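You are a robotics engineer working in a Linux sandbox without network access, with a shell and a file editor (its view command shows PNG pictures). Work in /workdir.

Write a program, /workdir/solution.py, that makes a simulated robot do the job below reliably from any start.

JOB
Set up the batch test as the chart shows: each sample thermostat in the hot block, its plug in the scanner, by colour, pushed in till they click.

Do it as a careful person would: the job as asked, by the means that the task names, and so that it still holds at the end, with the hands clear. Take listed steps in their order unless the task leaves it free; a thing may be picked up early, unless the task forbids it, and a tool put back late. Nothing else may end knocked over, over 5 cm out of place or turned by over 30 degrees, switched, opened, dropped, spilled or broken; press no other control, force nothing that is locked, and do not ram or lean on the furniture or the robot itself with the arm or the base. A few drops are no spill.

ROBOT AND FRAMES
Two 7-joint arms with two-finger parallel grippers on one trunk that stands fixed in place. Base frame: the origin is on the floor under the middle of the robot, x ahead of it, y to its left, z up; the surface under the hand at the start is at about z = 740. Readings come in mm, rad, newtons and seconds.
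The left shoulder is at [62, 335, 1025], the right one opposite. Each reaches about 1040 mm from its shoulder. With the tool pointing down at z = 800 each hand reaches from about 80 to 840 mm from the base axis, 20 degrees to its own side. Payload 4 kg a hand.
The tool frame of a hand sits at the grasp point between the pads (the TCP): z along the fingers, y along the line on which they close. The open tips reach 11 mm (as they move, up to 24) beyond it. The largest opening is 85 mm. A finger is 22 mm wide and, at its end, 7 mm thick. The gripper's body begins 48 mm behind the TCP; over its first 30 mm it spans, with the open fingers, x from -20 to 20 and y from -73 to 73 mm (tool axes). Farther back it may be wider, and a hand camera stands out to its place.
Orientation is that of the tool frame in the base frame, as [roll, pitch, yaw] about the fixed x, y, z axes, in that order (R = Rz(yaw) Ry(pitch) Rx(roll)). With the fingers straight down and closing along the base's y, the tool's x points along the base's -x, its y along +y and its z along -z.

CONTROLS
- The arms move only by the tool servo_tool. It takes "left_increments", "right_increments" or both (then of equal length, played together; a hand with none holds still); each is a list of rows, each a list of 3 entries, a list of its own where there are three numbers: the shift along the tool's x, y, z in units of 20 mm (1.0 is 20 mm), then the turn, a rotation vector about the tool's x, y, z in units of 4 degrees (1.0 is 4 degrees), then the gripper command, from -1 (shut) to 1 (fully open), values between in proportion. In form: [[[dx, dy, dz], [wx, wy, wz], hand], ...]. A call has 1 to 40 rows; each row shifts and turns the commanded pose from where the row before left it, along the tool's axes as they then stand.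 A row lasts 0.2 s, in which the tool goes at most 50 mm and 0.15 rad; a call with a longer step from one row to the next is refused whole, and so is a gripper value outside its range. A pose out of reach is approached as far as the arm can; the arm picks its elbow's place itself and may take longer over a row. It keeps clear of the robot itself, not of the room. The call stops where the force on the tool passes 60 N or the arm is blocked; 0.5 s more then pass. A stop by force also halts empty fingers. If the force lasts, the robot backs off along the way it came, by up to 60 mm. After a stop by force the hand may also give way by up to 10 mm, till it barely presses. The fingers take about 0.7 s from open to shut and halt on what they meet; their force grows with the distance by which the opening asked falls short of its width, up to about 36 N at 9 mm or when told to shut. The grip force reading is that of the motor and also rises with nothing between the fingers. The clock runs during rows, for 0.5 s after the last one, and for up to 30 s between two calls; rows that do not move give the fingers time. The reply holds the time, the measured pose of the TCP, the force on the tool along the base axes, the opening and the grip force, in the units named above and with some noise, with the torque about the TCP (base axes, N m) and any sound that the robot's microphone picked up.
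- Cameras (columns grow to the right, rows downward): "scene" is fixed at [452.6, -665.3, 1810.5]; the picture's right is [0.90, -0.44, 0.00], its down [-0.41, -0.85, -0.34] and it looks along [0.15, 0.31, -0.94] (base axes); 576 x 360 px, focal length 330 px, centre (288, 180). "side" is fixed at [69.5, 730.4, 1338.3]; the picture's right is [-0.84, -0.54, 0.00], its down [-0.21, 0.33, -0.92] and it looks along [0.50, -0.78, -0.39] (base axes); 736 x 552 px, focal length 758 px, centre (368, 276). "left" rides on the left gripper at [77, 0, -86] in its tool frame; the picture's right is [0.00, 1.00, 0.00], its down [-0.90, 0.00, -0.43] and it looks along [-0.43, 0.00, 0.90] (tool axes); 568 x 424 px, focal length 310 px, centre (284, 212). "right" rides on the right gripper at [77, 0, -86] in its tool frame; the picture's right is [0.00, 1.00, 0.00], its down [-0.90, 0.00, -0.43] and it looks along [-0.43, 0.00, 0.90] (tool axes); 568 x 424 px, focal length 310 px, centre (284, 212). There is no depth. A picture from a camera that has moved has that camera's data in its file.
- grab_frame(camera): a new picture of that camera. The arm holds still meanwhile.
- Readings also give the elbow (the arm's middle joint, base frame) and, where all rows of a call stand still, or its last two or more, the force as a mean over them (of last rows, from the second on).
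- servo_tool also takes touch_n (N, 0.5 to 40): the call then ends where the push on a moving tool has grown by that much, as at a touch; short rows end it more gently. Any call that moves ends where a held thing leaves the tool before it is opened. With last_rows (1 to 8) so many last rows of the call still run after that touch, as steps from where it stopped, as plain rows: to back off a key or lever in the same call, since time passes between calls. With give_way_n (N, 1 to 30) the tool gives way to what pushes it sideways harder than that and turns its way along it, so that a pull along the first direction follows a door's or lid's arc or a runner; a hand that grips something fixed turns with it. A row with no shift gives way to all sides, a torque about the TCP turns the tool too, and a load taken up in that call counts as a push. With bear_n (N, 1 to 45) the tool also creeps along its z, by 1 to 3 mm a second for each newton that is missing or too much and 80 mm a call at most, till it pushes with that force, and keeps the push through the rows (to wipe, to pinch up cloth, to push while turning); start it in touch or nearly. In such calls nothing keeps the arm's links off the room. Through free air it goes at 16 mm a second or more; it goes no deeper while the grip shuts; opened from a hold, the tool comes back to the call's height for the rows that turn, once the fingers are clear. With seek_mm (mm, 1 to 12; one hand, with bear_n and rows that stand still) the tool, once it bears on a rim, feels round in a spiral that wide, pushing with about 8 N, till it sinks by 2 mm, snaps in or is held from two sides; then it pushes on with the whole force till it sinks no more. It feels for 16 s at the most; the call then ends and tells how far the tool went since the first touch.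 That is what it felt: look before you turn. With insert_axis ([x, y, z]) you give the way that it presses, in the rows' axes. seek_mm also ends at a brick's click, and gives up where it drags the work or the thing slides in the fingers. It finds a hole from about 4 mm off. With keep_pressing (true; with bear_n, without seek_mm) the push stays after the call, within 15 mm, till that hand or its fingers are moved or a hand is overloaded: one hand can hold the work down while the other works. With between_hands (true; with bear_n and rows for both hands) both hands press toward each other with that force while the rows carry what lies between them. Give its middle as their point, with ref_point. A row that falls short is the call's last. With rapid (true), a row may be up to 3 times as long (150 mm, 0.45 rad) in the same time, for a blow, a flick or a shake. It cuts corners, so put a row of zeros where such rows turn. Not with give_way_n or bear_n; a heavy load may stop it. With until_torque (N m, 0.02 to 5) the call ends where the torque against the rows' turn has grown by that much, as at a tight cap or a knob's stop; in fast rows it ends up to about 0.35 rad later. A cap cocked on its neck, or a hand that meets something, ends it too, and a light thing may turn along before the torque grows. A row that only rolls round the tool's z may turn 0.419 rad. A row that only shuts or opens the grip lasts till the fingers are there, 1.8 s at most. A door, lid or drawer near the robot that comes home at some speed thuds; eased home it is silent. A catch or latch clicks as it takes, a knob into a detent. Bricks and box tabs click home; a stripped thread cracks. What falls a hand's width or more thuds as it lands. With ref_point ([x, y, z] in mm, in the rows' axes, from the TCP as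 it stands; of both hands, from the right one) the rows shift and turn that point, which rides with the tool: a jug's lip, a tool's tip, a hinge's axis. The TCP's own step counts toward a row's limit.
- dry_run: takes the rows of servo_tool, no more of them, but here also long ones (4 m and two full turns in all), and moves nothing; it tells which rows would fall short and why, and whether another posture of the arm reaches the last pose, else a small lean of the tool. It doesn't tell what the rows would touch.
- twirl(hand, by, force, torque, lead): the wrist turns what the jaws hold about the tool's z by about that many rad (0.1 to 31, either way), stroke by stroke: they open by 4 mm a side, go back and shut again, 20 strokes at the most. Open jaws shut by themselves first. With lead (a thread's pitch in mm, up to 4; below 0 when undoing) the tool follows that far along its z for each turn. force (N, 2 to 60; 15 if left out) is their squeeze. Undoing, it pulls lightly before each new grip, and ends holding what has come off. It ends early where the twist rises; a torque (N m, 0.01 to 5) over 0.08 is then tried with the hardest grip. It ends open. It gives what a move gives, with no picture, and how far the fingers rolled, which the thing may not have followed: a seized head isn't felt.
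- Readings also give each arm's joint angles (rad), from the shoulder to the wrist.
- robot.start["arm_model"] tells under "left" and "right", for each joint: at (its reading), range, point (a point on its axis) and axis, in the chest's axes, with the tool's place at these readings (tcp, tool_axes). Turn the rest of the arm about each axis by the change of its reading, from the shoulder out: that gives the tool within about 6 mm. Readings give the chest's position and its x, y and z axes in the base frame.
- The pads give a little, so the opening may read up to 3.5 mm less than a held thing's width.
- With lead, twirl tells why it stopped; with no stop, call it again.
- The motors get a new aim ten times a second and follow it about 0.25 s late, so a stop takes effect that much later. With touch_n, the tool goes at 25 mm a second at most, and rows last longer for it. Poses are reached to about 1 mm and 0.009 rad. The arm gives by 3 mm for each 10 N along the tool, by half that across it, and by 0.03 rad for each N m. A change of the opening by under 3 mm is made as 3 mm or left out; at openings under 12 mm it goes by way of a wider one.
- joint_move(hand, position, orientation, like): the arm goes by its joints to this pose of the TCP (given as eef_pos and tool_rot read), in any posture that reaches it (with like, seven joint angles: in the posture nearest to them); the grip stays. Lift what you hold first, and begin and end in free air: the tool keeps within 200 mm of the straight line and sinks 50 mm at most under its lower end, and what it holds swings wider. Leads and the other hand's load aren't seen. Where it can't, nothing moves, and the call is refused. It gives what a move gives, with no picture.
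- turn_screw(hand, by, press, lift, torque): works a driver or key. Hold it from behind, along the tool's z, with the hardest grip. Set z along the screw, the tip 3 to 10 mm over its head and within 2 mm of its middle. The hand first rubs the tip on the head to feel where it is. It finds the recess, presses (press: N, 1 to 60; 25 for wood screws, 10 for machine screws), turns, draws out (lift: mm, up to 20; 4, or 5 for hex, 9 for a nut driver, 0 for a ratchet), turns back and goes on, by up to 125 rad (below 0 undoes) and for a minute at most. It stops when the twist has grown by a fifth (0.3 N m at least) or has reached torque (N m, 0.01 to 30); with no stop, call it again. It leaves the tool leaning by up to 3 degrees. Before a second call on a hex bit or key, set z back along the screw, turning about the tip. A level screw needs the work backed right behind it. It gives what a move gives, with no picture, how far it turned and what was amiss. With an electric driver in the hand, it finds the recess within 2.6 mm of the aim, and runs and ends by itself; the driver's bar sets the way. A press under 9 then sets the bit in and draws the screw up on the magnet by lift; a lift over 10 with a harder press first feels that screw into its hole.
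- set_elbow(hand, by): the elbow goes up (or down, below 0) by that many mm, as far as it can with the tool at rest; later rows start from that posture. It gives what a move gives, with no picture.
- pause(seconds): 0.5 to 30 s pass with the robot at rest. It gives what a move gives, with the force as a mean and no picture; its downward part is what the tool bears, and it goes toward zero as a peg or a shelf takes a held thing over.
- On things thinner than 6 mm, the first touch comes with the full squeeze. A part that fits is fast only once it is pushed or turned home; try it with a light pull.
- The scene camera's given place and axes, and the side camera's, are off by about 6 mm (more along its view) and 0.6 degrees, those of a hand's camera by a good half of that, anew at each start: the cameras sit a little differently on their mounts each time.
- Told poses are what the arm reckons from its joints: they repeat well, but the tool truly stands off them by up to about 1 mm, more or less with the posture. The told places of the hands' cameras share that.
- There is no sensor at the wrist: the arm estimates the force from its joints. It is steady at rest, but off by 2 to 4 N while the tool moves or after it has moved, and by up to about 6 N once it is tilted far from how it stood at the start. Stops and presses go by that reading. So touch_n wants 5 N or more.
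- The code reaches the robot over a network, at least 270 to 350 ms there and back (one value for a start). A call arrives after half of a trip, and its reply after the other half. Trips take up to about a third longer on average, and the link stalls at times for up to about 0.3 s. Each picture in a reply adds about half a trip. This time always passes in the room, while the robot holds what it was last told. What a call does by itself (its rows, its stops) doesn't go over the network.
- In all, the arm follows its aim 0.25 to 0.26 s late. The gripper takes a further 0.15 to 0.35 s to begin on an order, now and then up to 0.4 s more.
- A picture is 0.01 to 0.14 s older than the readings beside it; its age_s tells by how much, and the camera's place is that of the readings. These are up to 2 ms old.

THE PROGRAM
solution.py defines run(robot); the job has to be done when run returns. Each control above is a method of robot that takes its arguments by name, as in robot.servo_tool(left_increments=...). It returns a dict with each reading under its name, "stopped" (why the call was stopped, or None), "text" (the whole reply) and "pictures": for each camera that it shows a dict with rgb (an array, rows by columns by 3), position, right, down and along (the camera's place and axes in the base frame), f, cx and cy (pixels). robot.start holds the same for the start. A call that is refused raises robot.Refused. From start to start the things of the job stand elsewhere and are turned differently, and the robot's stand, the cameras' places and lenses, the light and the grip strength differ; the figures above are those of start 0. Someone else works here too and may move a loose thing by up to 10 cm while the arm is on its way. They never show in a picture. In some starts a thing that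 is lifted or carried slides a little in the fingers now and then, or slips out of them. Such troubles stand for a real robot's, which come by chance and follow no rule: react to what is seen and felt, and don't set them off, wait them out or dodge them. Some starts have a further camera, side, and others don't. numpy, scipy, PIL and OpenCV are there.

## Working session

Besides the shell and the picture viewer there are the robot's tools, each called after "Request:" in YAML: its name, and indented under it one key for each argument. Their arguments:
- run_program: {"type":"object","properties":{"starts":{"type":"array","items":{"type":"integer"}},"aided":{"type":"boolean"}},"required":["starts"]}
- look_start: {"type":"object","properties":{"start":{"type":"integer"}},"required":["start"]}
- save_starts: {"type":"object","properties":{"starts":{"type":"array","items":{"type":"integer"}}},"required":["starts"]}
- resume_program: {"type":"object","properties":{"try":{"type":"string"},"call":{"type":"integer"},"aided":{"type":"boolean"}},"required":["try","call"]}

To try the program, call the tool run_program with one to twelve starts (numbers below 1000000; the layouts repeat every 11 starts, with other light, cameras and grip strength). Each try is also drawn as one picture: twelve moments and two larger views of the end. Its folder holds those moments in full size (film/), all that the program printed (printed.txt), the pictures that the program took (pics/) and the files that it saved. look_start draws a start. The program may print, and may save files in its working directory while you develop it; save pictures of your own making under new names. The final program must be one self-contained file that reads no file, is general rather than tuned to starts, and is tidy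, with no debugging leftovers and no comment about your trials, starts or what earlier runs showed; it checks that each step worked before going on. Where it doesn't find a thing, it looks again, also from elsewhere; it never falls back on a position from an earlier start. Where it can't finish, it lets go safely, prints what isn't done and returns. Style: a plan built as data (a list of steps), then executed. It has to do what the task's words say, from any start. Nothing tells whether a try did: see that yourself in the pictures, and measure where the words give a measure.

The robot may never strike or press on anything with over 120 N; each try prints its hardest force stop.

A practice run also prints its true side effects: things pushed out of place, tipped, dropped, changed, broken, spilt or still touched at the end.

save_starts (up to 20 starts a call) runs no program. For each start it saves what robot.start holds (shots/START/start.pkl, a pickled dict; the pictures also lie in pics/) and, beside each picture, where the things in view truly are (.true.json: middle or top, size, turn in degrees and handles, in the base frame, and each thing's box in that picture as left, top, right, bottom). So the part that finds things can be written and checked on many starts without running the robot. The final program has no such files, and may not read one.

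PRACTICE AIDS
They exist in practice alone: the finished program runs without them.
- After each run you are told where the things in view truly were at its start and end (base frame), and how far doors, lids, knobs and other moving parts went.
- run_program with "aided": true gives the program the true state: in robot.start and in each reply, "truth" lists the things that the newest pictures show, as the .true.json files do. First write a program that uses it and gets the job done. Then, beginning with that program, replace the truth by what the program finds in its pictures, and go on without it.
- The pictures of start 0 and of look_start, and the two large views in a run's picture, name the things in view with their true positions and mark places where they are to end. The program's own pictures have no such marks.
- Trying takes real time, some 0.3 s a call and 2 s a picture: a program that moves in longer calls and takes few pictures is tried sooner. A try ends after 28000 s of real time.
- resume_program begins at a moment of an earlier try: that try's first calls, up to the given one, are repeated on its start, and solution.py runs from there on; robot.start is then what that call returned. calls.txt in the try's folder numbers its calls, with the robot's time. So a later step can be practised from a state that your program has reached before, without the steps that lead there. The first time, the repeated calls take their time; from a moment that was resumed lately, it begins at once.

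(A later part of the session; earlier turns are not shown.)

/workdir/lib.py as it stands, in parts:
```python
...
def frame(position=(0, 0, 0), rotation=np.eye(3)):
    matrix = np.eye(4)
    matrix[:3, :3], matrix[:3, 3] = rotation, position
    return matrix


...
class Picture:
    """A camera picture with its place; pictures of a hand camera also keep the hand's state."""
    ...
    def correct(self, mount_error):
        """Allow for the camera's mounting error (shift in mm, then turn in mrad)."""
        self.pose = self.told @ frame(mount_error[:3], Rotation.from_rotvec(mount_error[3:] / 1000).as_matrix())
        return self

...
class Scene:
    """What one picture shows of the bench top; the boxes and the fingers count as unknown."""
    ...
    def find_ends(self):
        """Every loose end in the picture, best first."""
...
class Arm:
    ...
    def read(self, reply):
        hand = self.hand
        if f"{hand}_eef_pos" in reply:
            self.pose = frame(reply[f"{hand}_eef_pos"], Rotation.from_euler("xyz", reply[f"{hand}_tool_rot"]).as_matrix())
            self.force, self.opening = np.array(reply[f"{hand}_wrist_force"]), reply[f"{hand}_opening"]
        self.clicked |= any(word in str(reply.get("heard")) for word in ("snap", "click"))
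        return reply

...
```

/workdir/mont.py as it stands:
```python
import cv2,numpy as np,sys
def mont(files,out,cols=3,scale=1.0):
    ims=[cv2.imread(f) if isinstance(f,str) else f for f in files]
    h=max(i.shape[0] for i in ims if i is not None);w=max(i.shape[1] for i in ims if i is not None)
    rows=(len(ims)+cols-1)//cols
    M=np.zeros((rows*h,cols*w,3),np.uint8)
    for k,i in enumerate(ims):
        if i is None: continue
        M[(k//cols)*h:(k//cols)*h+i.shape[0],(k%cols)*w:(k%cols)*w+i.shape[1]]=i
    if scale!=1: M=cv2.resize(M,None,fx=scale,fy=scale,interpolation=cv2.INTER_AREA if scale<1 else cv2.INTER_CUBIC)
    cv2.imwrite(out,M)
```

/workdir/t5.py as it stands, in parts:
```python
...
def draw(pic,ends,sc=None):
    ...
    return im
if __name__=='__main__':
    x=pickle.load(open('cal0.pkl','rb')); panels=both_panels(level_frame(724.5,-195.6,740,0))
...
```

Request:
run_program:
  starts: [7,0]
  aided: true

```text
start 7: the program ran to its end; ended at 773 s after 457 calls; force stops 1, the hardest at 60 N; side effects: none; picture: runs/007_start7/film.png
truly, at the start (base frame, mm): red test lead middle [583.0, 283.0, 749.0]; red sample thermostat middle [672.0, 303.0, 745.0], turned -76.0 degrees; red test plug middle [681.0, 260.0, 745.0], turned -76.0 degrees; orange test lead middle [609.0, -53.0, 742.0]; orange sample thermostat middle [611.0, 173.0, 745.0], turned 0.0 degrees; orange test plug middle [607.0, -278.0, 745.0], turned 179.0 degrees; yellow test lead middle [500.0, 254.0, 737.0]; yellow sample thermostat middle [608.0, 292.0, 745.0], turned -81.0 degrees; yellow test plug middle [612.0, 248.0, 745.0], turned -81.0 degrees; green test lead middle [769.0, -347.0, 742.0]; green sample thermostat middle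 [883.0, -378.0, 745.0], turned -116.0 degrees; green test plug middle [862.0, -416.0, 745.0], turned -116.0 degrees; blue test lead middle [540.0, -70.0, 742.0]; blue sample thermostat middle [555.0, 156.0, 745.0], turned -4.0 degrees; blue test plug middle [524.0, -295.0, 745.0], turned 176.0 degrees; white test lead middle [663.0, -459.0, 742.0]
truly, at the end (base frame, mm): red test lead middle [647.0, 51.0, 761.0]; red sample thermostat middle [720.0, 210.0, 785.0], turned -90.0 degrees; red test plug middle [717.0, -80.0, 785.0], turned -90.0 degrees; orange test lead middle [636.0, 9.0, 754.0]; orange sample thermostat middle [720.0, 168.0, 785.0], turned -90.0 degrees; orange test plug middle [718.0, -118.0, 785.0], turned -90.0 degrees; yellow test lead middle [650.0, 1.0, 766.0]; yellow sample thermostat middle [720.0, 126.0, 785.0], turned -90.0 degrees; yellow test plug middle [717.0, -156.0, 785.0], turned -90.0 degrees; green test lead middle [649.0, -55.0, 763.0]; green sample thermostat middle [720.0, 84.0, 785.0], turned -90.0 degrees; green test plug middle [718.0, -194.0, 785.0], turned -90.0 degrees; blue test lead middle [626.0, -88.0, 754.0]; blue sample thermostat middle [720.0, 42.0, 785.0], turned -90.0 degrees; blue test plug middle [718.0, -232.0, 785.0], turned -90.0 degrees; white test lead middle [695.0, -167.0, 778.0]
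, -0.7] None None
   .389 picture right plug_in/push_home/picture None
   push [-7.4 -0.   0.9] [-5.6  0.9 -0.2] 13.2 False
   push [-6.2  0.2  1. ] [-6.9  0.9  0.5] 13.2 False
   push [-5.2  0.2  1.1] [-13.5  -0.8   2.6] 13.2 False
   push [-4.8  0.1  1.2] [-16.8  -0.7   3.9] 13.2 False
   push [-3.6 -0.1  1.2] [-20.8  -0.4   5.2] 12.9 False
   push [-1.5  0.1  0.6] [-20.5  -1.5   2.8] 12.9 False
   .397 servo_tool right plug_in/push_home/move 673.1 [696.4, -155.9, 807.6] 12.9 [-23.5, -2.7, 4.6] None snap
   push [-0.5  0.3  0.8] [-23.5  -2.7   4.6] 12.9 True
   .403 picture right plug_in/look_from/picture None
order [('yt', 300), ('rt', 600)]
   .408 picture left plug_in/line_up/look_from/picture None
   .411 picture left plug_in/line_up/look_from/picture None
('yellow', 'thermostat') move left ('yellow', 'thermostat') home [-91.55  76.76   5.     1.29] tilt 20 swing 0 opening 32 [-19.  21.  45.  -0.]
   .416 servo_tool left plug_in/pick_up/set_opening/move 705.8 [626.4, 160.8, 766.8] 18.2 [1.2, 0.5, 2.4] None None
   .418 picture left plug_in/push_home/picture None
   push [-9.7 -0.3  0.2] [-3.6  1.4  2.3] 18.2 False
   push [-8.3 -0.4  0.2] [-6.   2.7  3. ] 18.2 False
   push [-6.3 -0.5  0.1] [-9.3  2.7  3.7] 18.2 False
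   push [-5.2 -0.6  0.3] [-12.1   3.7   3.9] 18.2 False
   push [-4.1 -0.5  0.4] [-14.1   3.3   3.3] 18.2 False
   push [-3.7 -0.5  0.6] [-20.3   4.5   6.3] 18.2 False
   .426 servo_tool left plug_in/push_home/move 722.1 [702.7, 125.8, 807.3] 18.2 [-17.9, 2.6, 3.3] None snap
   push [-0.  -0.3  0.2] [-17.9   2.6   3.3] 18.2 True
   .432 picture left plug_in/look_from/picture None
order [('rt', 0)]
   .435 picture left plug_in/line_up/look_from/picture None
('red', 'thermostat') move left ('red', 'thermostat') home [-154.01  -25.43    5.      2.21] tilt 20 swing 0 opening 32 [-19. 105.  45.  -0.]
   .440 servo_tool left plug_in/pick_up/set_opening/move 743.7 [583.8, 62.2, 767.0] 18.2 [1.0, 0.2, 2.2] None None
   .442 picture left plug_in/push_home/picture None
   push [-9.  -0.4 -0.2] [-4.3  2.   0.6] 18.2 False
   push [-7.4 -0.2 -0.2] [-6.9  1.9  2.7] 18.2 False
   push [-5.1 -0.2 -0.1] [-9.6  2.7  1.8] 18.2 False
   push [-4.4 -0.4 -0. ] [-12.6   3.1   2.7] 18.2 False
   push [-3.1 -0.3  0.3] [-14.8   2.7   5.4] 18.2 False
   .449 servo_tool left plug_in/push_home/move 760.5 [703.7, 209.5, 807.5] 18.2 [-11.1, 1.5, 3.2] None snap
   push [ 0.8 -0.3  0.2] [-11.1   1.5   3.2] 18.2 True
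   .455 picture left plug_in/look_from/picture None

start 0: the program ran to its end; ended at 662 s after 433 calls; force stops 0; side effects: none; picture: runs/007_start0/film.png
truly, at the start (base frame, mm): red test lead middle [530.0, 28.0, 741.0]; red sample thermostat middle [646.0, 3.0, 745.0], turned -113.0 degrees; red test plug middle [627.0, -37.0, 745.0], turned -113.0 degrees; orange test lead middle [685.0, -290.0, 742.0]; orange sample thermostat middle [691.0, -64.0, 745.0], turned -2.0 degrees; orange test plug middle [679.0, -515.0, 745.0], turned 178.0 degrees; yellow test lead middle [705.0, -2.0, 742.0]; yellow sample thermostat middle [819.0, 13.0, 745.0], turned -93.0 degrees; yellow test plug middle [815.0, -31.0, 745.0], turned -93.0 degrees; green test lead middle [596.0, -808.0, 742.0]; green sample thermostat middle [674.0, -718.0, 745.0], turned -51.0 degrees; green test plug middle [699.0, -754.0, 745.0], turned -52.0 degrees; blue test lead middle [584.0, -337.0, 742.0]; blue sample thermostat middle [569.0, -112.0, 745.0], turned 4.0 degrees; blue test plug middle [599.0, -562.0, 745.0], turned -176.0 degrees; white test lead middle [564.0, -648.0, 742.0]
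truly, at the end (base frame, mm): red test lead middle [642.0, -234.0, 758.0]; red sample thermostat middle [720.0, -90.0, 785.0], turned -90.0 degrees; red test plug middle [717.0, -380.0, 785.0], turned -90.0 degrees; orange test lead middle [645.0, -282.0, 756.0]; orange sample thermostat middle [720.0, -132.0, 785.0], turned -90.0 degrees; orange test plug middle [717.0, -418.0, 785.0], turned -90.0 degrees; yellow test lead middle [640.0, -316.0, 762.0]; yellow sample thermostat middle [719.0, -174.0, 785.0], turned -90.0 degrees; yellow test plug middle [717.0, -456.0, 785.0], turned -91.0 degrees; green test lead middle [654.0, -353.0, 767.0]; green sample thermostat middle [720.0, -216.0, 785.0], turned -90.0 degrees; green test plug middle [717.0, -494.0, 785.0], turned -90.0 degrees; blue test lead middle [638.0, -370.0, 754.0]; blue sample thermostat middle [720.0, -258.0, 785.0], turned -90.0 degrees; blue test plug middle [717.0, -532.0, 785.0], turned -90.0 degrees; white test lead middle [641.0, -436.0, 758.0]
array([ 724.09, -475.28,  743.12,    0.03])]
   .359 picture left plug_in/line_up/look_from/picture None
('yellow', 'plug') move left ('yellow', 'plug') aside [ 97.57 163.29   5.5   -0.05] tilt 35 swing -40 opening 39 [-100.    123.29    7.     -0.05]
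   .364 servo_tool left plug_in/pick_up/set_opening/move 550.6 [804.1, -25.1, 772.8] 13.3 [0.5, 1.4, 2.5] None None
   .370 picture left plug_in/line_up/look_from/picture None
('yellow', 'plug') move left ('yellow', 'thermostat') aside [ 95.01 208.69   5.     0.04] tilt 25 swing 0 opening 32 [-100.    248.69    6.5     0.04]
   .375 servo_tool left plug_in/pick_up/set_opening/move 569.7 [796.1, 12.1, 771.0] 18.0 [-0.1, 0.3, 2.4] None None
   .383 picture right plug_in/line_up/look_from/picture None
   .386 picture right plug_in/line_up/look_from/picture None
('yellow', 'plug') move right ('yellow', 'plug') home [-93.11 118.     5.5   -0.89] tilt 20 swing 0 opening 27 [ -17.06 -260.84   45.      0.  ]
   .391 servo_tool right plug_in/pick_up/set_opening/move 596.8 [617.4, -60.4, 770.2] 13.3 [0.8, 0.5, 2.8] None None
   .393 picture right plug_in/push_home/picture None
   push [-6.9  0.2 -0.1] [-0.5  0.9  1.2] 13.3 False
   push [-5.1  0.2 -0.1] [-4.2  1.  -0.9] 13.3 False
   push [-3.6  0.1 -0.2] [-6.3  1.9  0.6] 13.3 False
   push [-2.   0.2 -0.1] [-10.9   2.8   2.2] 13.3 False
   push [0.7 0.  0.1] [-12.1   2.5   2.5] 12.8 False
   .400 servo_tool right plug_in/push_home/move 612.9 [704.8, -456.1, 810.0] 12.8 [-12.2, 2.2, 3.2] None snap
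   push [2.6 0.  0. ] [-12.2   2.2   3.2] 12.8 True
   .406 picture right plug_in/look_from/picture None
order [('yt', 0)]
   .409 picture right plug_in/line_up/look_from/picture None
   .412 picture right plug_in/line_up/look_from/picture None
('yellow', 'thermostat') move right ('yellow', 'thermostat') home [-128.97   89.86    5.      1.65] tilt 20 swing 0 opening 32 [-19.  21.  45.   0.]
   .417 servo_tool right plug_in/pick_up/set_opening/move 637.4 [597.1, -127.3, 770.4] 18.0 [0.4, -1.4, 0.2] None None
   .419 picture right plug_in/push_home/picture None
   push [-8.3 -0.2 -0.2] [-0.7  0.7  0. ] 18.0 False
   push [-6.   0.  -0.1] [-2.9  1.   0.7] 18.0 False
   push [-3.8  0.  -0.1] [-4.8  0.8  0.3] 18.0 False
   push [-2.1  0.   0.1] [-7.9 -1.3  3. ] 18.0 False
   .425 servo_tool right plug_in/push_home/move 650.8 [703.1, -174.3, 810.7] 18.0 [-8.4, -1.4, 2.7] None snap
   push [0.7 0.1 0. ] [-8.4 -1.4  2.7] 18.0 True
   .431 picture right plug_in/look_from/picture None
```

```bash
cd /workdir && grep -v "push \[\|picture\|^order" runs/007_start7/printed.txt | cut -c1-260
```

```text
   .1 joint_move left find_boxes/swing_to 8.1 [330.1, 600.3, 1059.8] 85.1 [-0.798, 0.18, -0.009, 1.614, -0.002, 1.347, 0.394] None None
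   .2 joint_move right find_boxes/swing_to 15.3 [329.9, -600.3, 1059.9] 85.1 [-0.757, 0.182, 0.04, 1.611, -0.007, 1.353, 0.398] None None
calibration right 7 {'thermostat': 10, 'plug': 30} 0.15 [ 1.3 -1.5  1.2  1.4  0.5  1.2] [array([725.47, 104.81, 739.46,  -0.09]), array([ 724.87, -175.04,  739.46,   -0.09])]
calibration right 7 {'thermostat': 33, 'plug': 49} 0.19 [ 1.1 -1.2  1.3  1.7  1.4  1.7] [array([725.1 , 104.83, 739.18,  -0.15]), array([ 724.71, -175.1 ,  739.18,   -0.1 ])]
calibration right 7 {'thermostat': 33, 'plug': 49} 0.18 [ 1.1 -1.2  1.3  1.7  1.4  1.7] [array([725.1 , 104.82, 739.18,  -0.15]), array([ 724.71, -175.1 ,  739.18,   -0.1 ])]
calibration left 5 {'thermostat': 65, 'plug': 49} 0.2 [-1.1 -3.8 -3.3 -0.5 -3.5  0.4] [array([724.69, 104.9 , 739.34,  -0.06]), array([ 724.5 , -175.05,  739.34,   -0.01])]
calibration left 5 {'thermostat': 69, 'plug': 49} 0.22 [-1.3 -3.8 -3.5 -1.1 -2.5  0.6] [array([724.6 , 104.88, 739.32,  -0.02]), array([ 724.44, -175.07,  739.32,    0.03])]
calibration left 5 {'thermostat': 70, 'plug': 49} 0.22 [-1.3 -3.8 -3.5 -1.1 -2.5  0.5] [array([724.6 , 104.88, 739.32,  -0.02]), array([ 724.44, -175.07,  739.32,    0.02])]
   .59 dry_run fly left hand would fall short: row 3, 4, 5, 6 (row 3: joint 7 at its end (1 is at the shoulder); short by 34.0 mm and 0.227 rad; another posture of the arm reaches the last pose)
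   .61 joint_move left plug_in/line_up/look_from/travel/fly/swing_to 113.4 [609.5, 156.2, 889.8] 85.1 [0.635, 0.883, 0.365, 1.086, 0.051, 1.333, -1.95] None None
('orange', 'thermostat') move left ('orange', 'thermostat') home [-114.54   73.06    5.      1.56] tilt 20 swing 0 opening 32 [-19.  63.  45.  -0.]
   .68 servo_tool left plug_in/pick_up/set_opening/move 122.9 [609.7, 156.5, 766.3] 18.2 [0.8, 0.4, 2.5] None None
   .76 servo_tool left plug_in/push_home/move 136.9 [701.8, 167.3, 806.8] 18.2 [-11.5, 2.5, 1.9] None snap
('orange', 'plug') move right ('orange', 'plug') home [-121.26 -343.14    5.5    -1.53] tilt 20 swing 0 opening 27 [ -17.11 -222.96   45.      0.  ]
   .95 servo_tool right plug_in/pick_up/set_opening/move 166.1 [602.0, -217.2, 766.9] 12.9 [1.6, -0.3, -0.5] None None
   .103 servo_tool right plug_in/push_home/move 180.3 [702.9, -118.1, 806.9] 12.9 [-15.1, -2.4, 1.4] None snap
   .110 dry_run fly right hand would fall short: row 4, 5, 6 (row 4: joint 7 at its end (1 is at the shoulder); short by 42.0 mm and 0.227 rad; another posture of the arm reaches the last pose)
   .112 joint_move right plug_in/line_up/look_from/travel/fly/swing_to 196.6 [552.5, 139.0, 890.0] 85.1 [0.473, 0.888, -0.37, 1.101, 0.035, 0.948, 0.817] None None
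('blue', 'thermostat') move right ('blue', 'thermostat') home [-169.29   55.33    5.      1.51] tilt 20 swing 0 opening 32 [-19. -63.  45.  -0.]
   .119 servo_tool right plug_in/pick_up/set_opening/move 206.3 [554.8, 139.2, 767.4] 18.2 [-1.3, 0.9, 0.0] None None
   .127 servo_tool right plug_in/push_home/move 220.3 [703.4, 41.8, 808.2] 18.2 [-9.6, -1.8, 0.6] None snap
('blue', 'plug') move right ('blue', 'plug') home [-200.74 -401.91    5.5    -1.65] tilt 20 swing 0 opening 27 [ -17.03 -336.96   45.      0.  ]
   .141 servo_tool right plug_in/pick_up/set_opening/move 240.6 [525.5, -275.1, 767.8] 12.9 [0.4, 1.2, -0.8] None None
   .149 servo_tool right plug_in/push_home/move 255.0 [702.4, -232.2, 808.4] 12.9 [-13.5, 0.3, 3.6] None snap
('white', 'thermostat') move right ('white', 'plug') aside [  47.64 -516.32    5.5     0.59] tilt 15 swing 0 opening 27 [-140.   -536.32    7.      0.59]
   .163 servo_tool right plug_in/pick_up/set_opening/move 275.8 [755.5, -422.2, 767.0] 12.9 [-0.9, 0.2, -1.0] None None
('white', 'thermostat') move right ('white', 'thermostat') home [  23.57 -481.68    5.      0.57] tilt 20 swing 0 opening 32 [ -19. -105.   45.   -0.]
   .174 servo_tool right plug_in/pick_up/set_opening/move 293.5 [729.8, -388.3, 767.4] 18.2 [-0.7, 0.4, -1.2] None None
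   .184 servo_tool right plug_in/push_home/move 313.5 [703.4, -0.0, 807.3] 18.2 [-19.3, -2.3, 3.1] None snap
('white', 'plug') move right ('white', 'plug') aside [-148.2  -264.21    5.5    -1.57] tilt 15 swing 60 opening 61 [-120.   -344.21    7.     -1.57]
   .207 servo_tool right plug_in/pick_up/set_opening/move 346.4 [573.1, -141.8, 766.5] 12.9 [-0.6, -0.3, 0.7] None None
('white', 'plug') move right ('white', 'plug') home [-116.76 -343.82    5.5    -0.57] tilt 25 swing 0 opening 27 [ -17.   -374.96   45.      0.  ]
   .221 servo_tool right plug_in/pick_up/set_opening/move 367.6 [588.2, -225.9, 766.8] 12.9 [-0.2, 0.8, -0.3] None None
   .232 servo_tool right plug_in/push_home/move 384.0 [698.5, -270.2, 804.0] 12.9 [-28.3, 0.6, 4.0] None snap
('red', 'plug') move left ('red', 'plug') home [-38.43 156.53   5.5    0.22] tilt 20 swing 0 opening 27 [ -17.14 -184.96   45.      0.  ]
   .251 servo_tool left plug_in/pick_up/set_opening/move 413.7 [665.4, 257.0, 767.0] 13.2 [1.3, 0.8, 1.1] None None
   .260 servo_tool left plug_in/push_home/move 431.4 [701.6, -80.2, 807.1] 12.9 [-17.0, 3.5, 2.9] None snap
('red', 'thermostat') move left ('red', 'thermostat') home [-109.53  180.52    5.      1.29] tilt 20 swing 0 opening 32 [-19. 105.  45.  -0.]
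   .277 servo_tool left plug_in/pick_up/set_opening/move 457.1 [612.4, 263.3, 773.4] 18.2 [2.4, -0.1, 11.4] None None
   .278 servo_tool left plug_in/carry/move 458.3 [612.2, 263.1, 773.6] 0.0 [-0.8, -0.4, 0.2] stopped in row 2 (left hand): the force on the tool passed its limit at 60 N (the readings are from after the stop); the commanded pose is now the mea None
TROUBLE ('red', 'thermostat') on the way: stopped in row 2 (left hand): the force on the tool passed its limit at 60 N (the readings are from after the stop); the commanded pose is now the measured one
('green', 'thermostat') move right ('green', 'plug') aside [ 143.1  -523.77    5.5    -0.47] tilt 25 swing 0 opening 27 [-100.   -543.77    7.     -0.47]
   .290 servo_tool right plug_in/pick_up/set_opening/move 480.9 [846.8, -408.2, 767.6] 12.9 [-0.4, 1.8, -0.1] None None
('green', 'thermostat') move right ('green', 'thermostat') home [ 162.31 -484.11    5.     -0.44] tilt 20 swing 0 opening 32 [-19. -21.  45.  -0.]
   .301 servo_tool right plug_in/pick_up/set_opening/move 501.8 [867.0, -370.1, 766.9] 18.2 [0.6, 0.9, -0.8] None None
   .312 servo_tool right plug_in/push_home/move 524.9 [702.5, 83.8, 807.6] 18.2 [-18.3, -3.0, 3.0] None snap
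('green', 'plug') move right ('green', 'plug') home [-119.52 -357.7     5.5    -0.94] tilt 20 swing 0 opening 27 [ -17.06 -298.96   45.      0.  ]
   .332 servo_tool right plug_in/pick_up/set_opening/move 555.0 [591.7, -234.9, 767.1] 13.2 [-0.4, 0.8, -0.2] None None
   .341 servo_tool right plug_in/push_home/move 569.6 [702.3, -194.1, 807.9] 12.9 [-17.6, -0.1, 4.5] None snap
('yellow', 'plug') move right ('yellow', 'plug') aside [-94.13 114.78   5.5    0.29] tilt 25 swing 60 opening 61 [-80.    74.78   7.     0.29]
   .355 servo_tool right plug_in/pick_up/set_opening/move 591.7 [613.8, 208.9, 766.8] 13.2 [-1.2, 1.0, -0.2] None None
('yellow', 'plug') move left ('yellow', 'plug') aside [-74.46  87.81   5.5    1.25] tilt 15 swing 60 opening 61 [-160.    -32.19    7.      1.25]
   .371 servo_tool left plug_in/pick_up/set_opening/move 622.5 [648.3, 175.0, 767.8] 13.2 [-0.8, 1.3, 3.4] None None
('yellow', 'plug') move right ('yellow', 'plug') home [-167.33  -29.32    5.5     2.45] tilt 25 swing 0 opening 27 [ -17.08 -260.96   45.      0.  ]
   .387 servo_tool right plug_in/pick_up/set_opening/move 652.9 [578.2, 57.8, 767.0] 12.9 [-2.4, 1.4, -0.7] None None
   .397 servo_tool right plug_in/push_home/move 673.1 [696.4, -155.9, 807.6] 12.9 [-23.5, -2.7, 4.6] None snap
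('yellow', 'thermostat') move left ('yellow', 'thermostat') home [-91.55  76.76   5.     1.29] tilt 20 swing 0 opening 32 [-19.  21.  45.  -0.]
   .416 servo_tool left plug_in/pick_up/set_opening/move 705.8 [626.4, 160.8, 766.8] 18.2 [1.2, 0.5, 2.4] None None
   .426 servo_tool left plug_in/push_home/move 722.1 [702.7, 125.8, 807.3] 18.2 [-17.9, 2.6, 3.3] None snap
('red', 'thermostat') move left ('red', 'thermostat') home [-154.01  -25.43    5.      2.21] tilt 20 swing 0 opening 32 [-19. 105.  45.  -0.]
   .440 servo_tool left plug_in/pick_up/set_opening/move 743.7 [583.8, 62.2, 767.0] 18.2 [1.0, 0.2, 2.2] None None
   .449 servo_tool left plug_in/push_home/move 760.5 [703.7, 209.5, 807.5] 18.2 [-11.1, 1.5, 3.2] None snap
```

View /workdir/runs/007_start7/film.png

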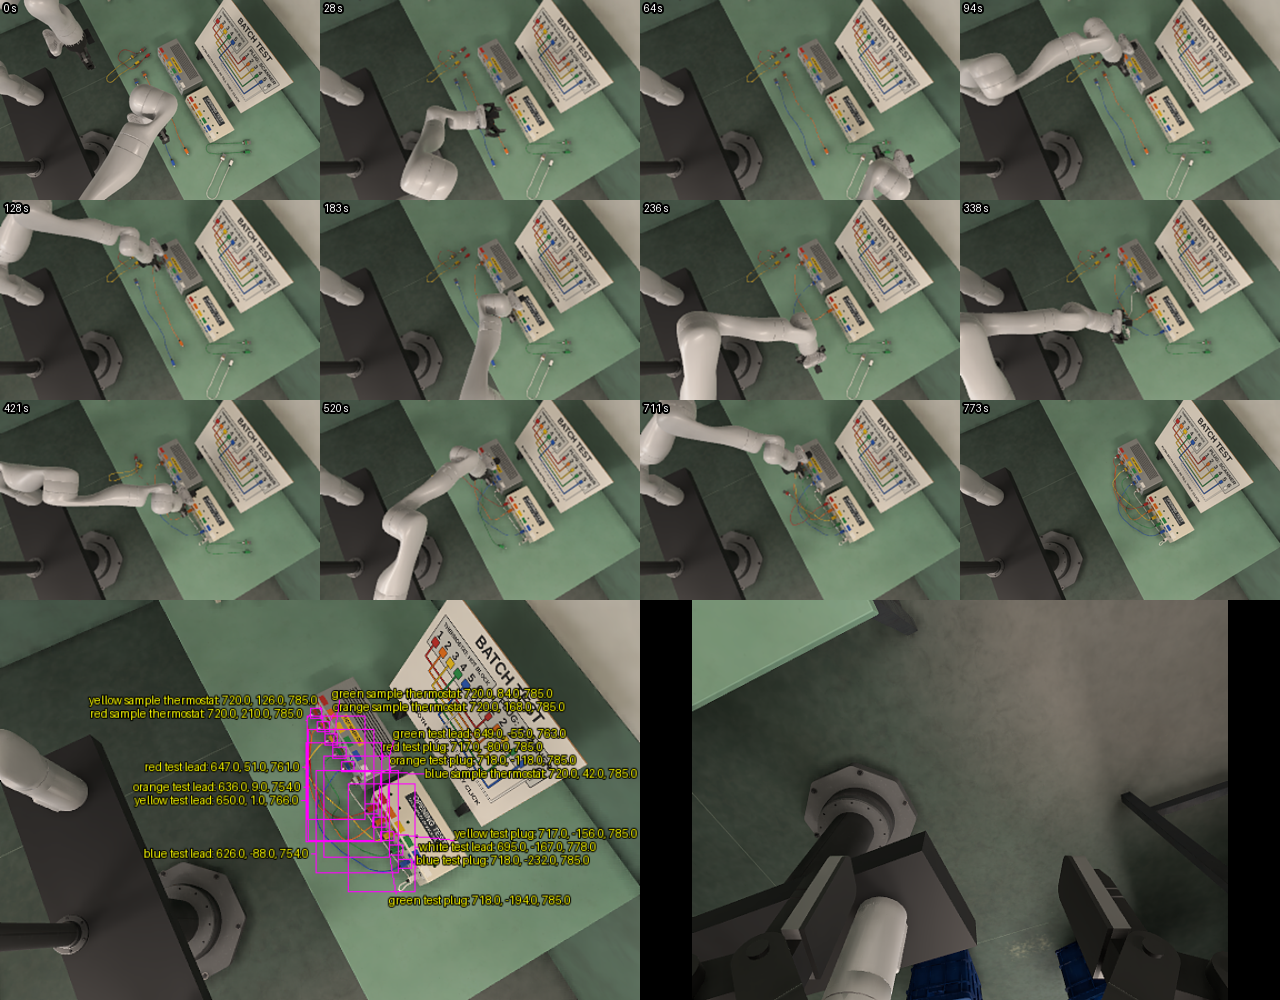

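```bash
cd /workdir && cat > view.py <<'E'
"""view.py RUN n n n ... [--raw] [--crop] : montage of logged pictures with detections"""
from lib import *
import pickle,sys,glob
from mont import mont
from t5 import draw
def load(run,n):
    p=pickle.load(open(glob.glob(f'runs/{run}*/p{n:03d}.pkl')[0],'rb')); p['rgb']=cv2.imdecode(p['rgb'],1); return p
def log(run): return pickle.load(open(glob.glob(f'runs/{run}*/log.pkl')[0],'rb'))
def picture(run,n,L=None):
    p=load(run,n); h=p['hand']; L=L or log(run)
    st=[e[4] for e in L[:n] if h+'_eef_pos' in e[4]][-1]
    pic=Picture(p,frame(st[h+'_eef_pos'],Rotation.from_euler('xyz',st[h+'_tool_rot']).as_matrix()),st[h+'_opening'])
    if 'job' in p: pic.correct(p['job']['mounts'][h])
    return pic,p
def numbers(run): return sorted(int(f.split('/')[-1][1:-4]) for f in glob.glob(f'runs/{run}*/p[0-9]*.pkl'))
if __name__=='__main__':
    run=sys.argv[1]; out=[]; L=log(run)
    for n in [int(a) for a in sys.argv[2:] if a.isdigit()]:
        pic,p=picture(run,n,L)
        if '--raw' in sys.argv: im=pic.rgb[...,::-1].astype(np.uint8).copy()
        else:
            sc=Scene(pic,p['job']['panels'],p['job']['plugged']); im=draw(pic,sc.find_ends(),sc)
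        if '--crop' in sys.argv: im=cv2.resize(im[130:342,142:426],None,fx=2,fy=2,interpolation=cv2.INTER_CUBIC)
        cv2.putText(im,'%d %s'%(n,p['names'][1]),(5,15),0,.5,(255,255,255)); out.append(im)
    mont(out,'v/a.png',3 if len(out)!=4 else 2)
E
python3 -c "
from view import *
print(numbers('007_start7'))
for e in log('007_start7')[270:281]: print(e[0],e[1],e[2][-2:],{k:(v if 'incr' not in k else len(v)) for k,v in e[3].items()},e[4].get('left_eef_pos'),e[4].get('left_wrist_force'),e[4].get('left_opening'),e[4].get('stopped'))
"; grep picture runs/007_start7/printed.txt | sed -n 30,62p | cut -c1-70 | paste - - 
```

```text
[5, 8, 11, 14, 17, 20, 23, 26, 29, 32, 35, 40, 43, 46, 49, 52, 55, 58, 63, 70, 82, 87, 90, 97, 109, 114, 121, 133, 136, 143, 155, 158, 169, 176, 190, 193, 196, 199, 202, 213, 216, 223, 238, 243, 246, 253, 266, 269, 272, 285, 296, 304, 318, 321, 324, 327, 334, 347, 350, 361, 366, 379, 382, 389, 403, 408, 411, 418, 432, 435, 442, 455]
271 servo_tool ['fly', 'move'] {'left_increments': 14} [608.3, 264.3, 837.2] [0.7, 1.0, -0.3] 85.1 None
272 grab_frame ['look_from', 'picture'] {'camera': 'left'} None None None None
273 dry_run ['pick_up', 'can_follow'] {'left_increments': 5} None None None None
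274 servo_tool ['pick_up', 'move'] {'left_increments': 4} [609.0, 264.1, 807.0] [0.7, 0.1, 2.2] 32.0 None
275 servo_tool ['pick_up', 'move'] {'left_increments': 2} [608.9, 265.1, 781.1] [0.4, -0.6, 1.1] 32.0 None
276 servo_tool ['pick_up', 'move'] {'left_increments': 4, 'touch_n': 8} [611.4, 265.3, 771.7] [0.1, -0.4, 9.0] 32.3 None
277 servo_tool ['set_opening', 'move'] {'left_increments': 1} [612.4, 263.3, 773.4] [2.4, -0.1, 11.4] 18.2 None
278 servo_tool ['carry', 'move'] {'left_increments': 19} [612.2, 263.1, 773.6] [-0.8, -0.4, 0.2] 0.0 stopped in row 2 (left hand): the force on the tool passed its limit at 60 N (the readings are from after the stop); the commanded pose is now the measured one
279 servo_tool ['set_opening', 'move'] {'left_increments': 1} [612.4, 263.1, 774.4] [-0.5, 0.8, 2.9] 28.1 None
280 servo_tool ['let_go', 'move'] {'left_increments': 4} [609.4, 254.9, 828.6] [1.3, -1.7, -1.3] 28.1 None
281 dry_run ['fly', 'can_follow'] {'left_increments': 6} None None None None
   .143 picture right plug_in/push_home/picture None	   .155 picture right plug_in/look_from/picture None
   .158 picture right plug_in/line_up/look_from/picture None	   .169 picture right plug_in/line_up/look_from/picture None
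   .176 picture right plug_in/push_home/picture None	   .190 picture right plug_in/look_from/picture None
   .193 picture right plug_in/line_up/look_from/picture None	   .196 picture right plug_in/line_up/look_at/look_from None
   .199 picture right plug_in/line_up/search/look_at None	   .202 picture right plug_in/line_up/look_from/picture None
   .213 picture right plug_in/line_up/look_from/picture None	   .216 picture right plug_in/line_up/look_from/picture None
   .223 picture right plug_in/push_home/picture None	   .238 picture right plug_in/look_from/picture None
   .243 picture left plug_in/line_up/look_from/picture None	   .246 picture left plug_in/line_up/look_from/picture None
   .253 picture left plug_in/push_home/picture None	   .266 picture left plug_in/look_from/picture None
   .269 picture left plug_in/line_up/look_from/picture None	   .272 picture left plug_in/line_up/look_from/picture None
   .285 picture right plug_in/line_up/look_from/picture None	   .296 picture right plug_in/line_up/look_from/picture None
   .304 picture right plug_in/push_home/picture None	   .318 picture right plug_in/look_from/picture None
   .321 picture right plug_in/line_up/look_from/picture None	   .324 picture right plug_in/line_up/look_at/look_from None
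   .327 picture right plug_in/line_up/look_from/picture None	   .334 picture right plug_in/push_home/picture None
   .347 picture right plug_in/look_from/picture None	   .350 picture right plug_in/line_up/look_from/picture None
   .361 picture right plug_in/line_up/look_from/picture None	   .366 picture left plug_in/line_up/look_from/picture None
   .379 picture right plug_in/line_up/look_from/picture None	
```

```bash
cd /workdir && python3 view.py 007_start7 169 176 190 193 199 202 246 272 455
```

```text
(no output)
```

View /workdir/v/a.png

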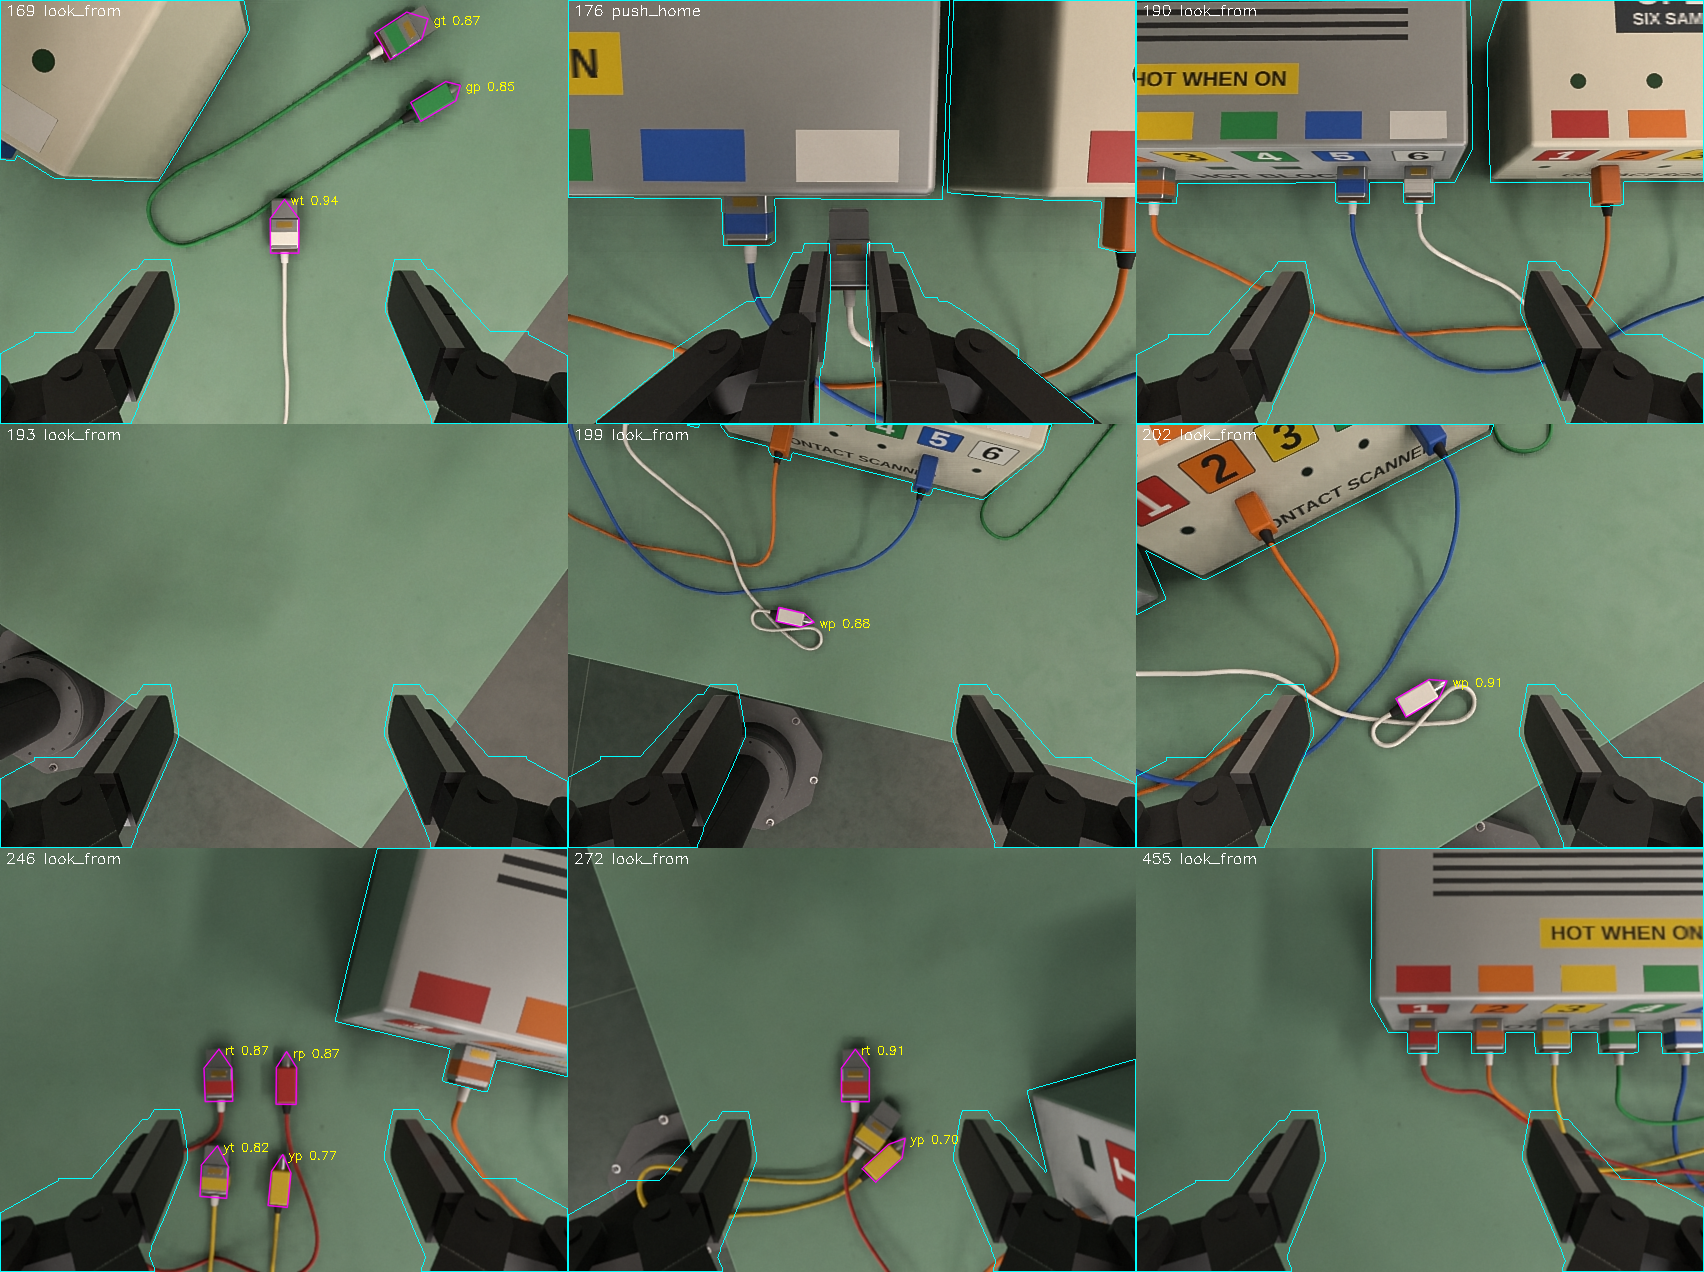

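```bash
cd /workdir && python3 view.py 007_start7 158 213 223 238 321 327 350 361 382 --raw; grep -v "push \[\|picture\|^order\|set_opening" runs/007_start0/printed.txt | cut -c1-220; grep -A9 "\.223 pic" runs/007_start7/printed.txt
```

```text
   .1 joint_move left find_boxes/swing_to 7.4 [329.8, 600.1, 1059.8] 85.2 [-0.785, 0.178, 0.007, 1.616, -0.003, 1.346, 0.393] None None
   .2 joint_move right find_boxes/swing_to 16.5 [330.4, -600.0, 1059.9] 85.2 [-0.747, 0.18, 0.052, 1.614, -0.012, 1.347, 0.396] None None
calibration right 7 {'thermostat': 29, 'plug': 32} 0.16 [-1.5  1.7 -0.8  3.   3.1 -2.3] [array([ 724.31, -195.65,  740.21,    0.14]), array([ 724.13, -475.43,  740.21,    0.16])]
calibration right 7 {'thermostat': 30, 'plug': 32} 0.16 [-1.5  1.7 -0.8  2.9  3.3 -2.5] [array([ 724.3 , -195.64,  740.17,    0.13]), array([ 724.12, -475.43,  740.17,    0.16])]
calibration right 7 {'thermostat': 30, 'plug': 32} 0.16 [-1.5  1.7 -0.8  2.9  3.3 -2.5] [array([ 724.3 , -195.64,  740.17,    0.13]), array([ 724.12, -475.43,  740.17,    0.16])]
   .42 dry_run fly right hand would fall short: row 4, 5, 6 (row 4: joint 7 at its end (1 is at the shoulder); short by 112.0 mm and 0.593 rad; another posture of the arm reaches the last pose)
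   .44 joint_move right plug_in/line_up/look_from/travel/fly/swing_to 81.6 [570.4, -128.2, 890.0] 85.2 [-0.082, 0.726, -0.454, 1.468, -0.063, 0.929, 1.414] None None
('blue', 'thermostat') move right ('blue', 'thermostat') home [-154.98   88.91    5.      1.63] tilt 20 swing 0 opening 32 [-19. -63.  45.  -0.]
   .60 servo_tool right plug_in/push_home/move 106.3 [702.3, -258.4, 808.4] 18.0 [-12.1, 1.0, 4.7] None snap
('blue', 'plug') move right ('blue', 'plug') home [-126.86 -369.1     5.5    -1.53] tilt 20 swing 0 opening 27 [ -17.78 -336.81   45.      0.  ]
   .83 servo_tool right plug_in/push_home/move 139.6 [701.3, -532.7, 807.9] 12.8 [-18.2, 2.6, 4.0] None snap
('red', 'plug') move right ('red', 'plug') home [-91.02 156.18   5.5   -0.42] tilt 20 swing 0 opening 21 [ -17.87 -184.81   45.      0.  ]
   .105 servo_tool right plug_in/push_home/move 172.9 [702.0, -380.3, 807.6] 12.8 [-10.1, 0.0, 4.4] None snap
('white', 'thermostat') move right ('white', 'thermostat') home [ -57.18 -394.82    5.      0.32] tilt 20 swing 0 opening 32 [ -19. -105.   45.   -0.]
   .128 servo_tool right plug_in/push_home/move 205.6 [703.1, -300.4, 808.3] 18.0 [-14.7, 0.1, 3.9] None snap
('white', 'plug') move right ('white', 'plug') home [ -50.15 -436.85    5.5    -1.03] tilt 20 swing 0 opening 27 [ -17.76 -374.81   45.      0.  ]
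   .153 servo_tool right plug_in/push_home/move 239.4 [702.7, -570.6, 807.6] 13.3 [-12.8, 1.1, 4.0] None snap
('orange', 'plug') move right ('orange', 'plug') aside [ -47.08 -326.63    5.5    -1.63] tilt 15 swing 60 opening 61 [ -80.   -246.63    7.     -1.63]
('orange', 'plug') move right ('orange', 'plug') aside [ -73.94 -251.35    5.5    -0.43] tilt 15 swing 40 opening 45 [-160.   -231.35    7.     -0.43]
('orange', 'plug') move right ('orange', 'plug') home [-150.44 -231.45    5.5     0.14] tilt 20 swing 0 opening 21 [ -17.85 -222.81   45.      0.  ]
   .202 servo_tool right plug_in/push_home/move 306.8 [700.9, -418.4, 806.6] 13.3 [-7.8, 0.2, 1.8] None snap
('orange', 'thermostat') move right ('orange', 'thermostat') aside [-33.71 106.05   5.     1.51] tilt 15 swing -60 opening 62 [-140.    126.05    6.5     1.51]
('orange', 'thermostat') move right ('orange', 'thermostat') home [-140.83  134.51    5.      1.36] tilt 20 swing 0 opening 32 [-19.  63.  45.  -0.]
   .236 servo_tool right plug_in/push_home/move 355.0 [702.9, -132.4, 808.1] 18.0 [-14.9, -0.4, 2.3] None snap
('red', 'thermostat') move right ('red', 'thermostat') aside [-79.37 185.86   5.     1.2 ] tilt 15 swing 40 opening 56 [-140.    165.86    6.5     1.2 ]
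('red', 'thermostat') move right ('red', 'thermostat') home [-140.87  168.12    5.      1.91] tilt 20 swing 0 opening 32 [-19. 105.  45.  -0.]
   .273 servo_tool right plug_in/push_home/move 408.3 [703.0, -90.5, 807.8] 18.0 [-12.5, 0.3, 3.4] None snap
('green', 'plug') move right ('green', 'plug') aside [ -20.87 -554.03    5.5     0.68] tilt 25 swing -20 opening 34 [-160.   -554.03    7.      0.68]
('green', 'plug') move right ('green', 'plug') home [-160.   -554.98    5.5     0.31] tilt 20 swing 0 opening 27 [ -17.8  -298.81   45.      0.  ]
   .307 servo_tool right plug_in/push_home/move 459.4 [702.6, -494.5, 807.7] 12.8 [-16.9, 2.8, 3.9] None snap
('green', 'thermostat') move right ('green', 'thermostat') home [ -48.83 -523.      5.     -0.43] tilt 20 swing 0 opening 32 [-19. -21.  45.  -0.]
   .334 servo_tool right plug_in/push_home/move 500.0 [703.7, -216.2, 808.3] 18.0 [-18.6, 0.0, 3.8] None snap
   .352 dry_run fly left hand would fall short: row 3, 4, 5 (row 3: joint 7 at its end (1 is at the shoulder); short by 24.0 mm and 0.384 rad; another posture of the arm reaches the last pose)
   .354 joint_move left plug_in/line_up/look_from/calibrate/travel/fly/swing_to 535.3 [662.4, -195.9, 907.1] 85.2 [0.84, 1.201, 0.012, 0.337, 0.319, 1.316, -0.878] None None
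calibration left 4 {'thermostat': 49, 'plug': 32} 0.16 [-1.1  2.1  1.7 -0.8 -1.4  3.5] [array([ 724.25, -195.47,  743.03,   -0.02]), array([ 724.1 , -475.29,  743.03,    0.03])]
calibration left 4 {'thermostat': 49, 'plug': 32} 0.17 [-1.1  2.3  1.6  0.4 -1.4  4.1] [array([ 724.26, -195.46,  743.16,   -0.02]), array([ 724.09, -475.27,  743.16,    0.02])]
calibration left 4 {'thermostat': 50, 'plug': 32} 0.17 [-1.2  2.3  1.6  0.4 -1.3  4.1] [array([ 724.25, -195.45,  743.12,   -0.02]), array([ 724.09, -475.28,  743.12,    0.03])]
('yellow', 'plug') move left ('yellow', 'plug') aside [ 97.57 163.29   5.5   -0.05] tilt 35 swing -40 opening 39 [-100.    123.29    7.     -0.05]
('yellow', 'plug') move left ('yellow', 'thermostat') aside [ 95.01 208.69   5.     0.04] tilt 25 swing 0 opening 32 [-100.    248.69    6.5     0.04]
('yellow', 'plug') move right ('yellow', 'plug') home [-93.11 118.     5.5   -0.89] tilt 20 swing 0 opening 27 [ -17.06 -260.84   45.      0.  ]
   .400 servo_tool right plug_in/push_home/move 612.9 [704.8, -456.1, 810.0] 12.8 [-12.2, 2.2, 3.2] None snap
('yellow', 'thermostat') move right ('yellow', 'thermostat') home [-128.97   89.86    5.      1.65] tilt 20 swing 0 opening 32 [-19.  21.  45.   0.]
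   .425 servo_tool right plug_in/push_home/move 650.8 [703.1, -174.3, 810.7] 18.0 [-8.4, -1.4, 2.7] None snap
   .223 picture right plug_in/push_home/picture None
   push [-10.2  -0.4  -1.3] [-6.7  0.2  0.3] 13.2 False
   push [-9.1 -0.5 -1.4] [-11.1   0.4   1.5] 13.2 False
   push [-8.3 -0.6 -1.5] [-16.6  -0.7   3.1] 13.2 False
   push [-7.8 -0.6 -1.4] [-21.2  -1.2   3.7] 13.2 False
   push [-7.6 -0.4 -1.4] [-24.6  -1.3   4.5] 13.2 False
   push [-6.9 -0.5 -1.4] [-28.  -1.   6.] 13.2 False
   push [-6.6 -0.5 -1.3] [-28.5  -1.4   5.9] 13.2 False
   .232 servo_tool right plug_in/push_home/move 384.0 [698.5, -270.2, 804.0] 12.9 [-28.3, 0.6, 4.0] None snap
   push [-2.5 -0.2 -2.6] [-28.3   0.6   4. ] 12.9 True
```

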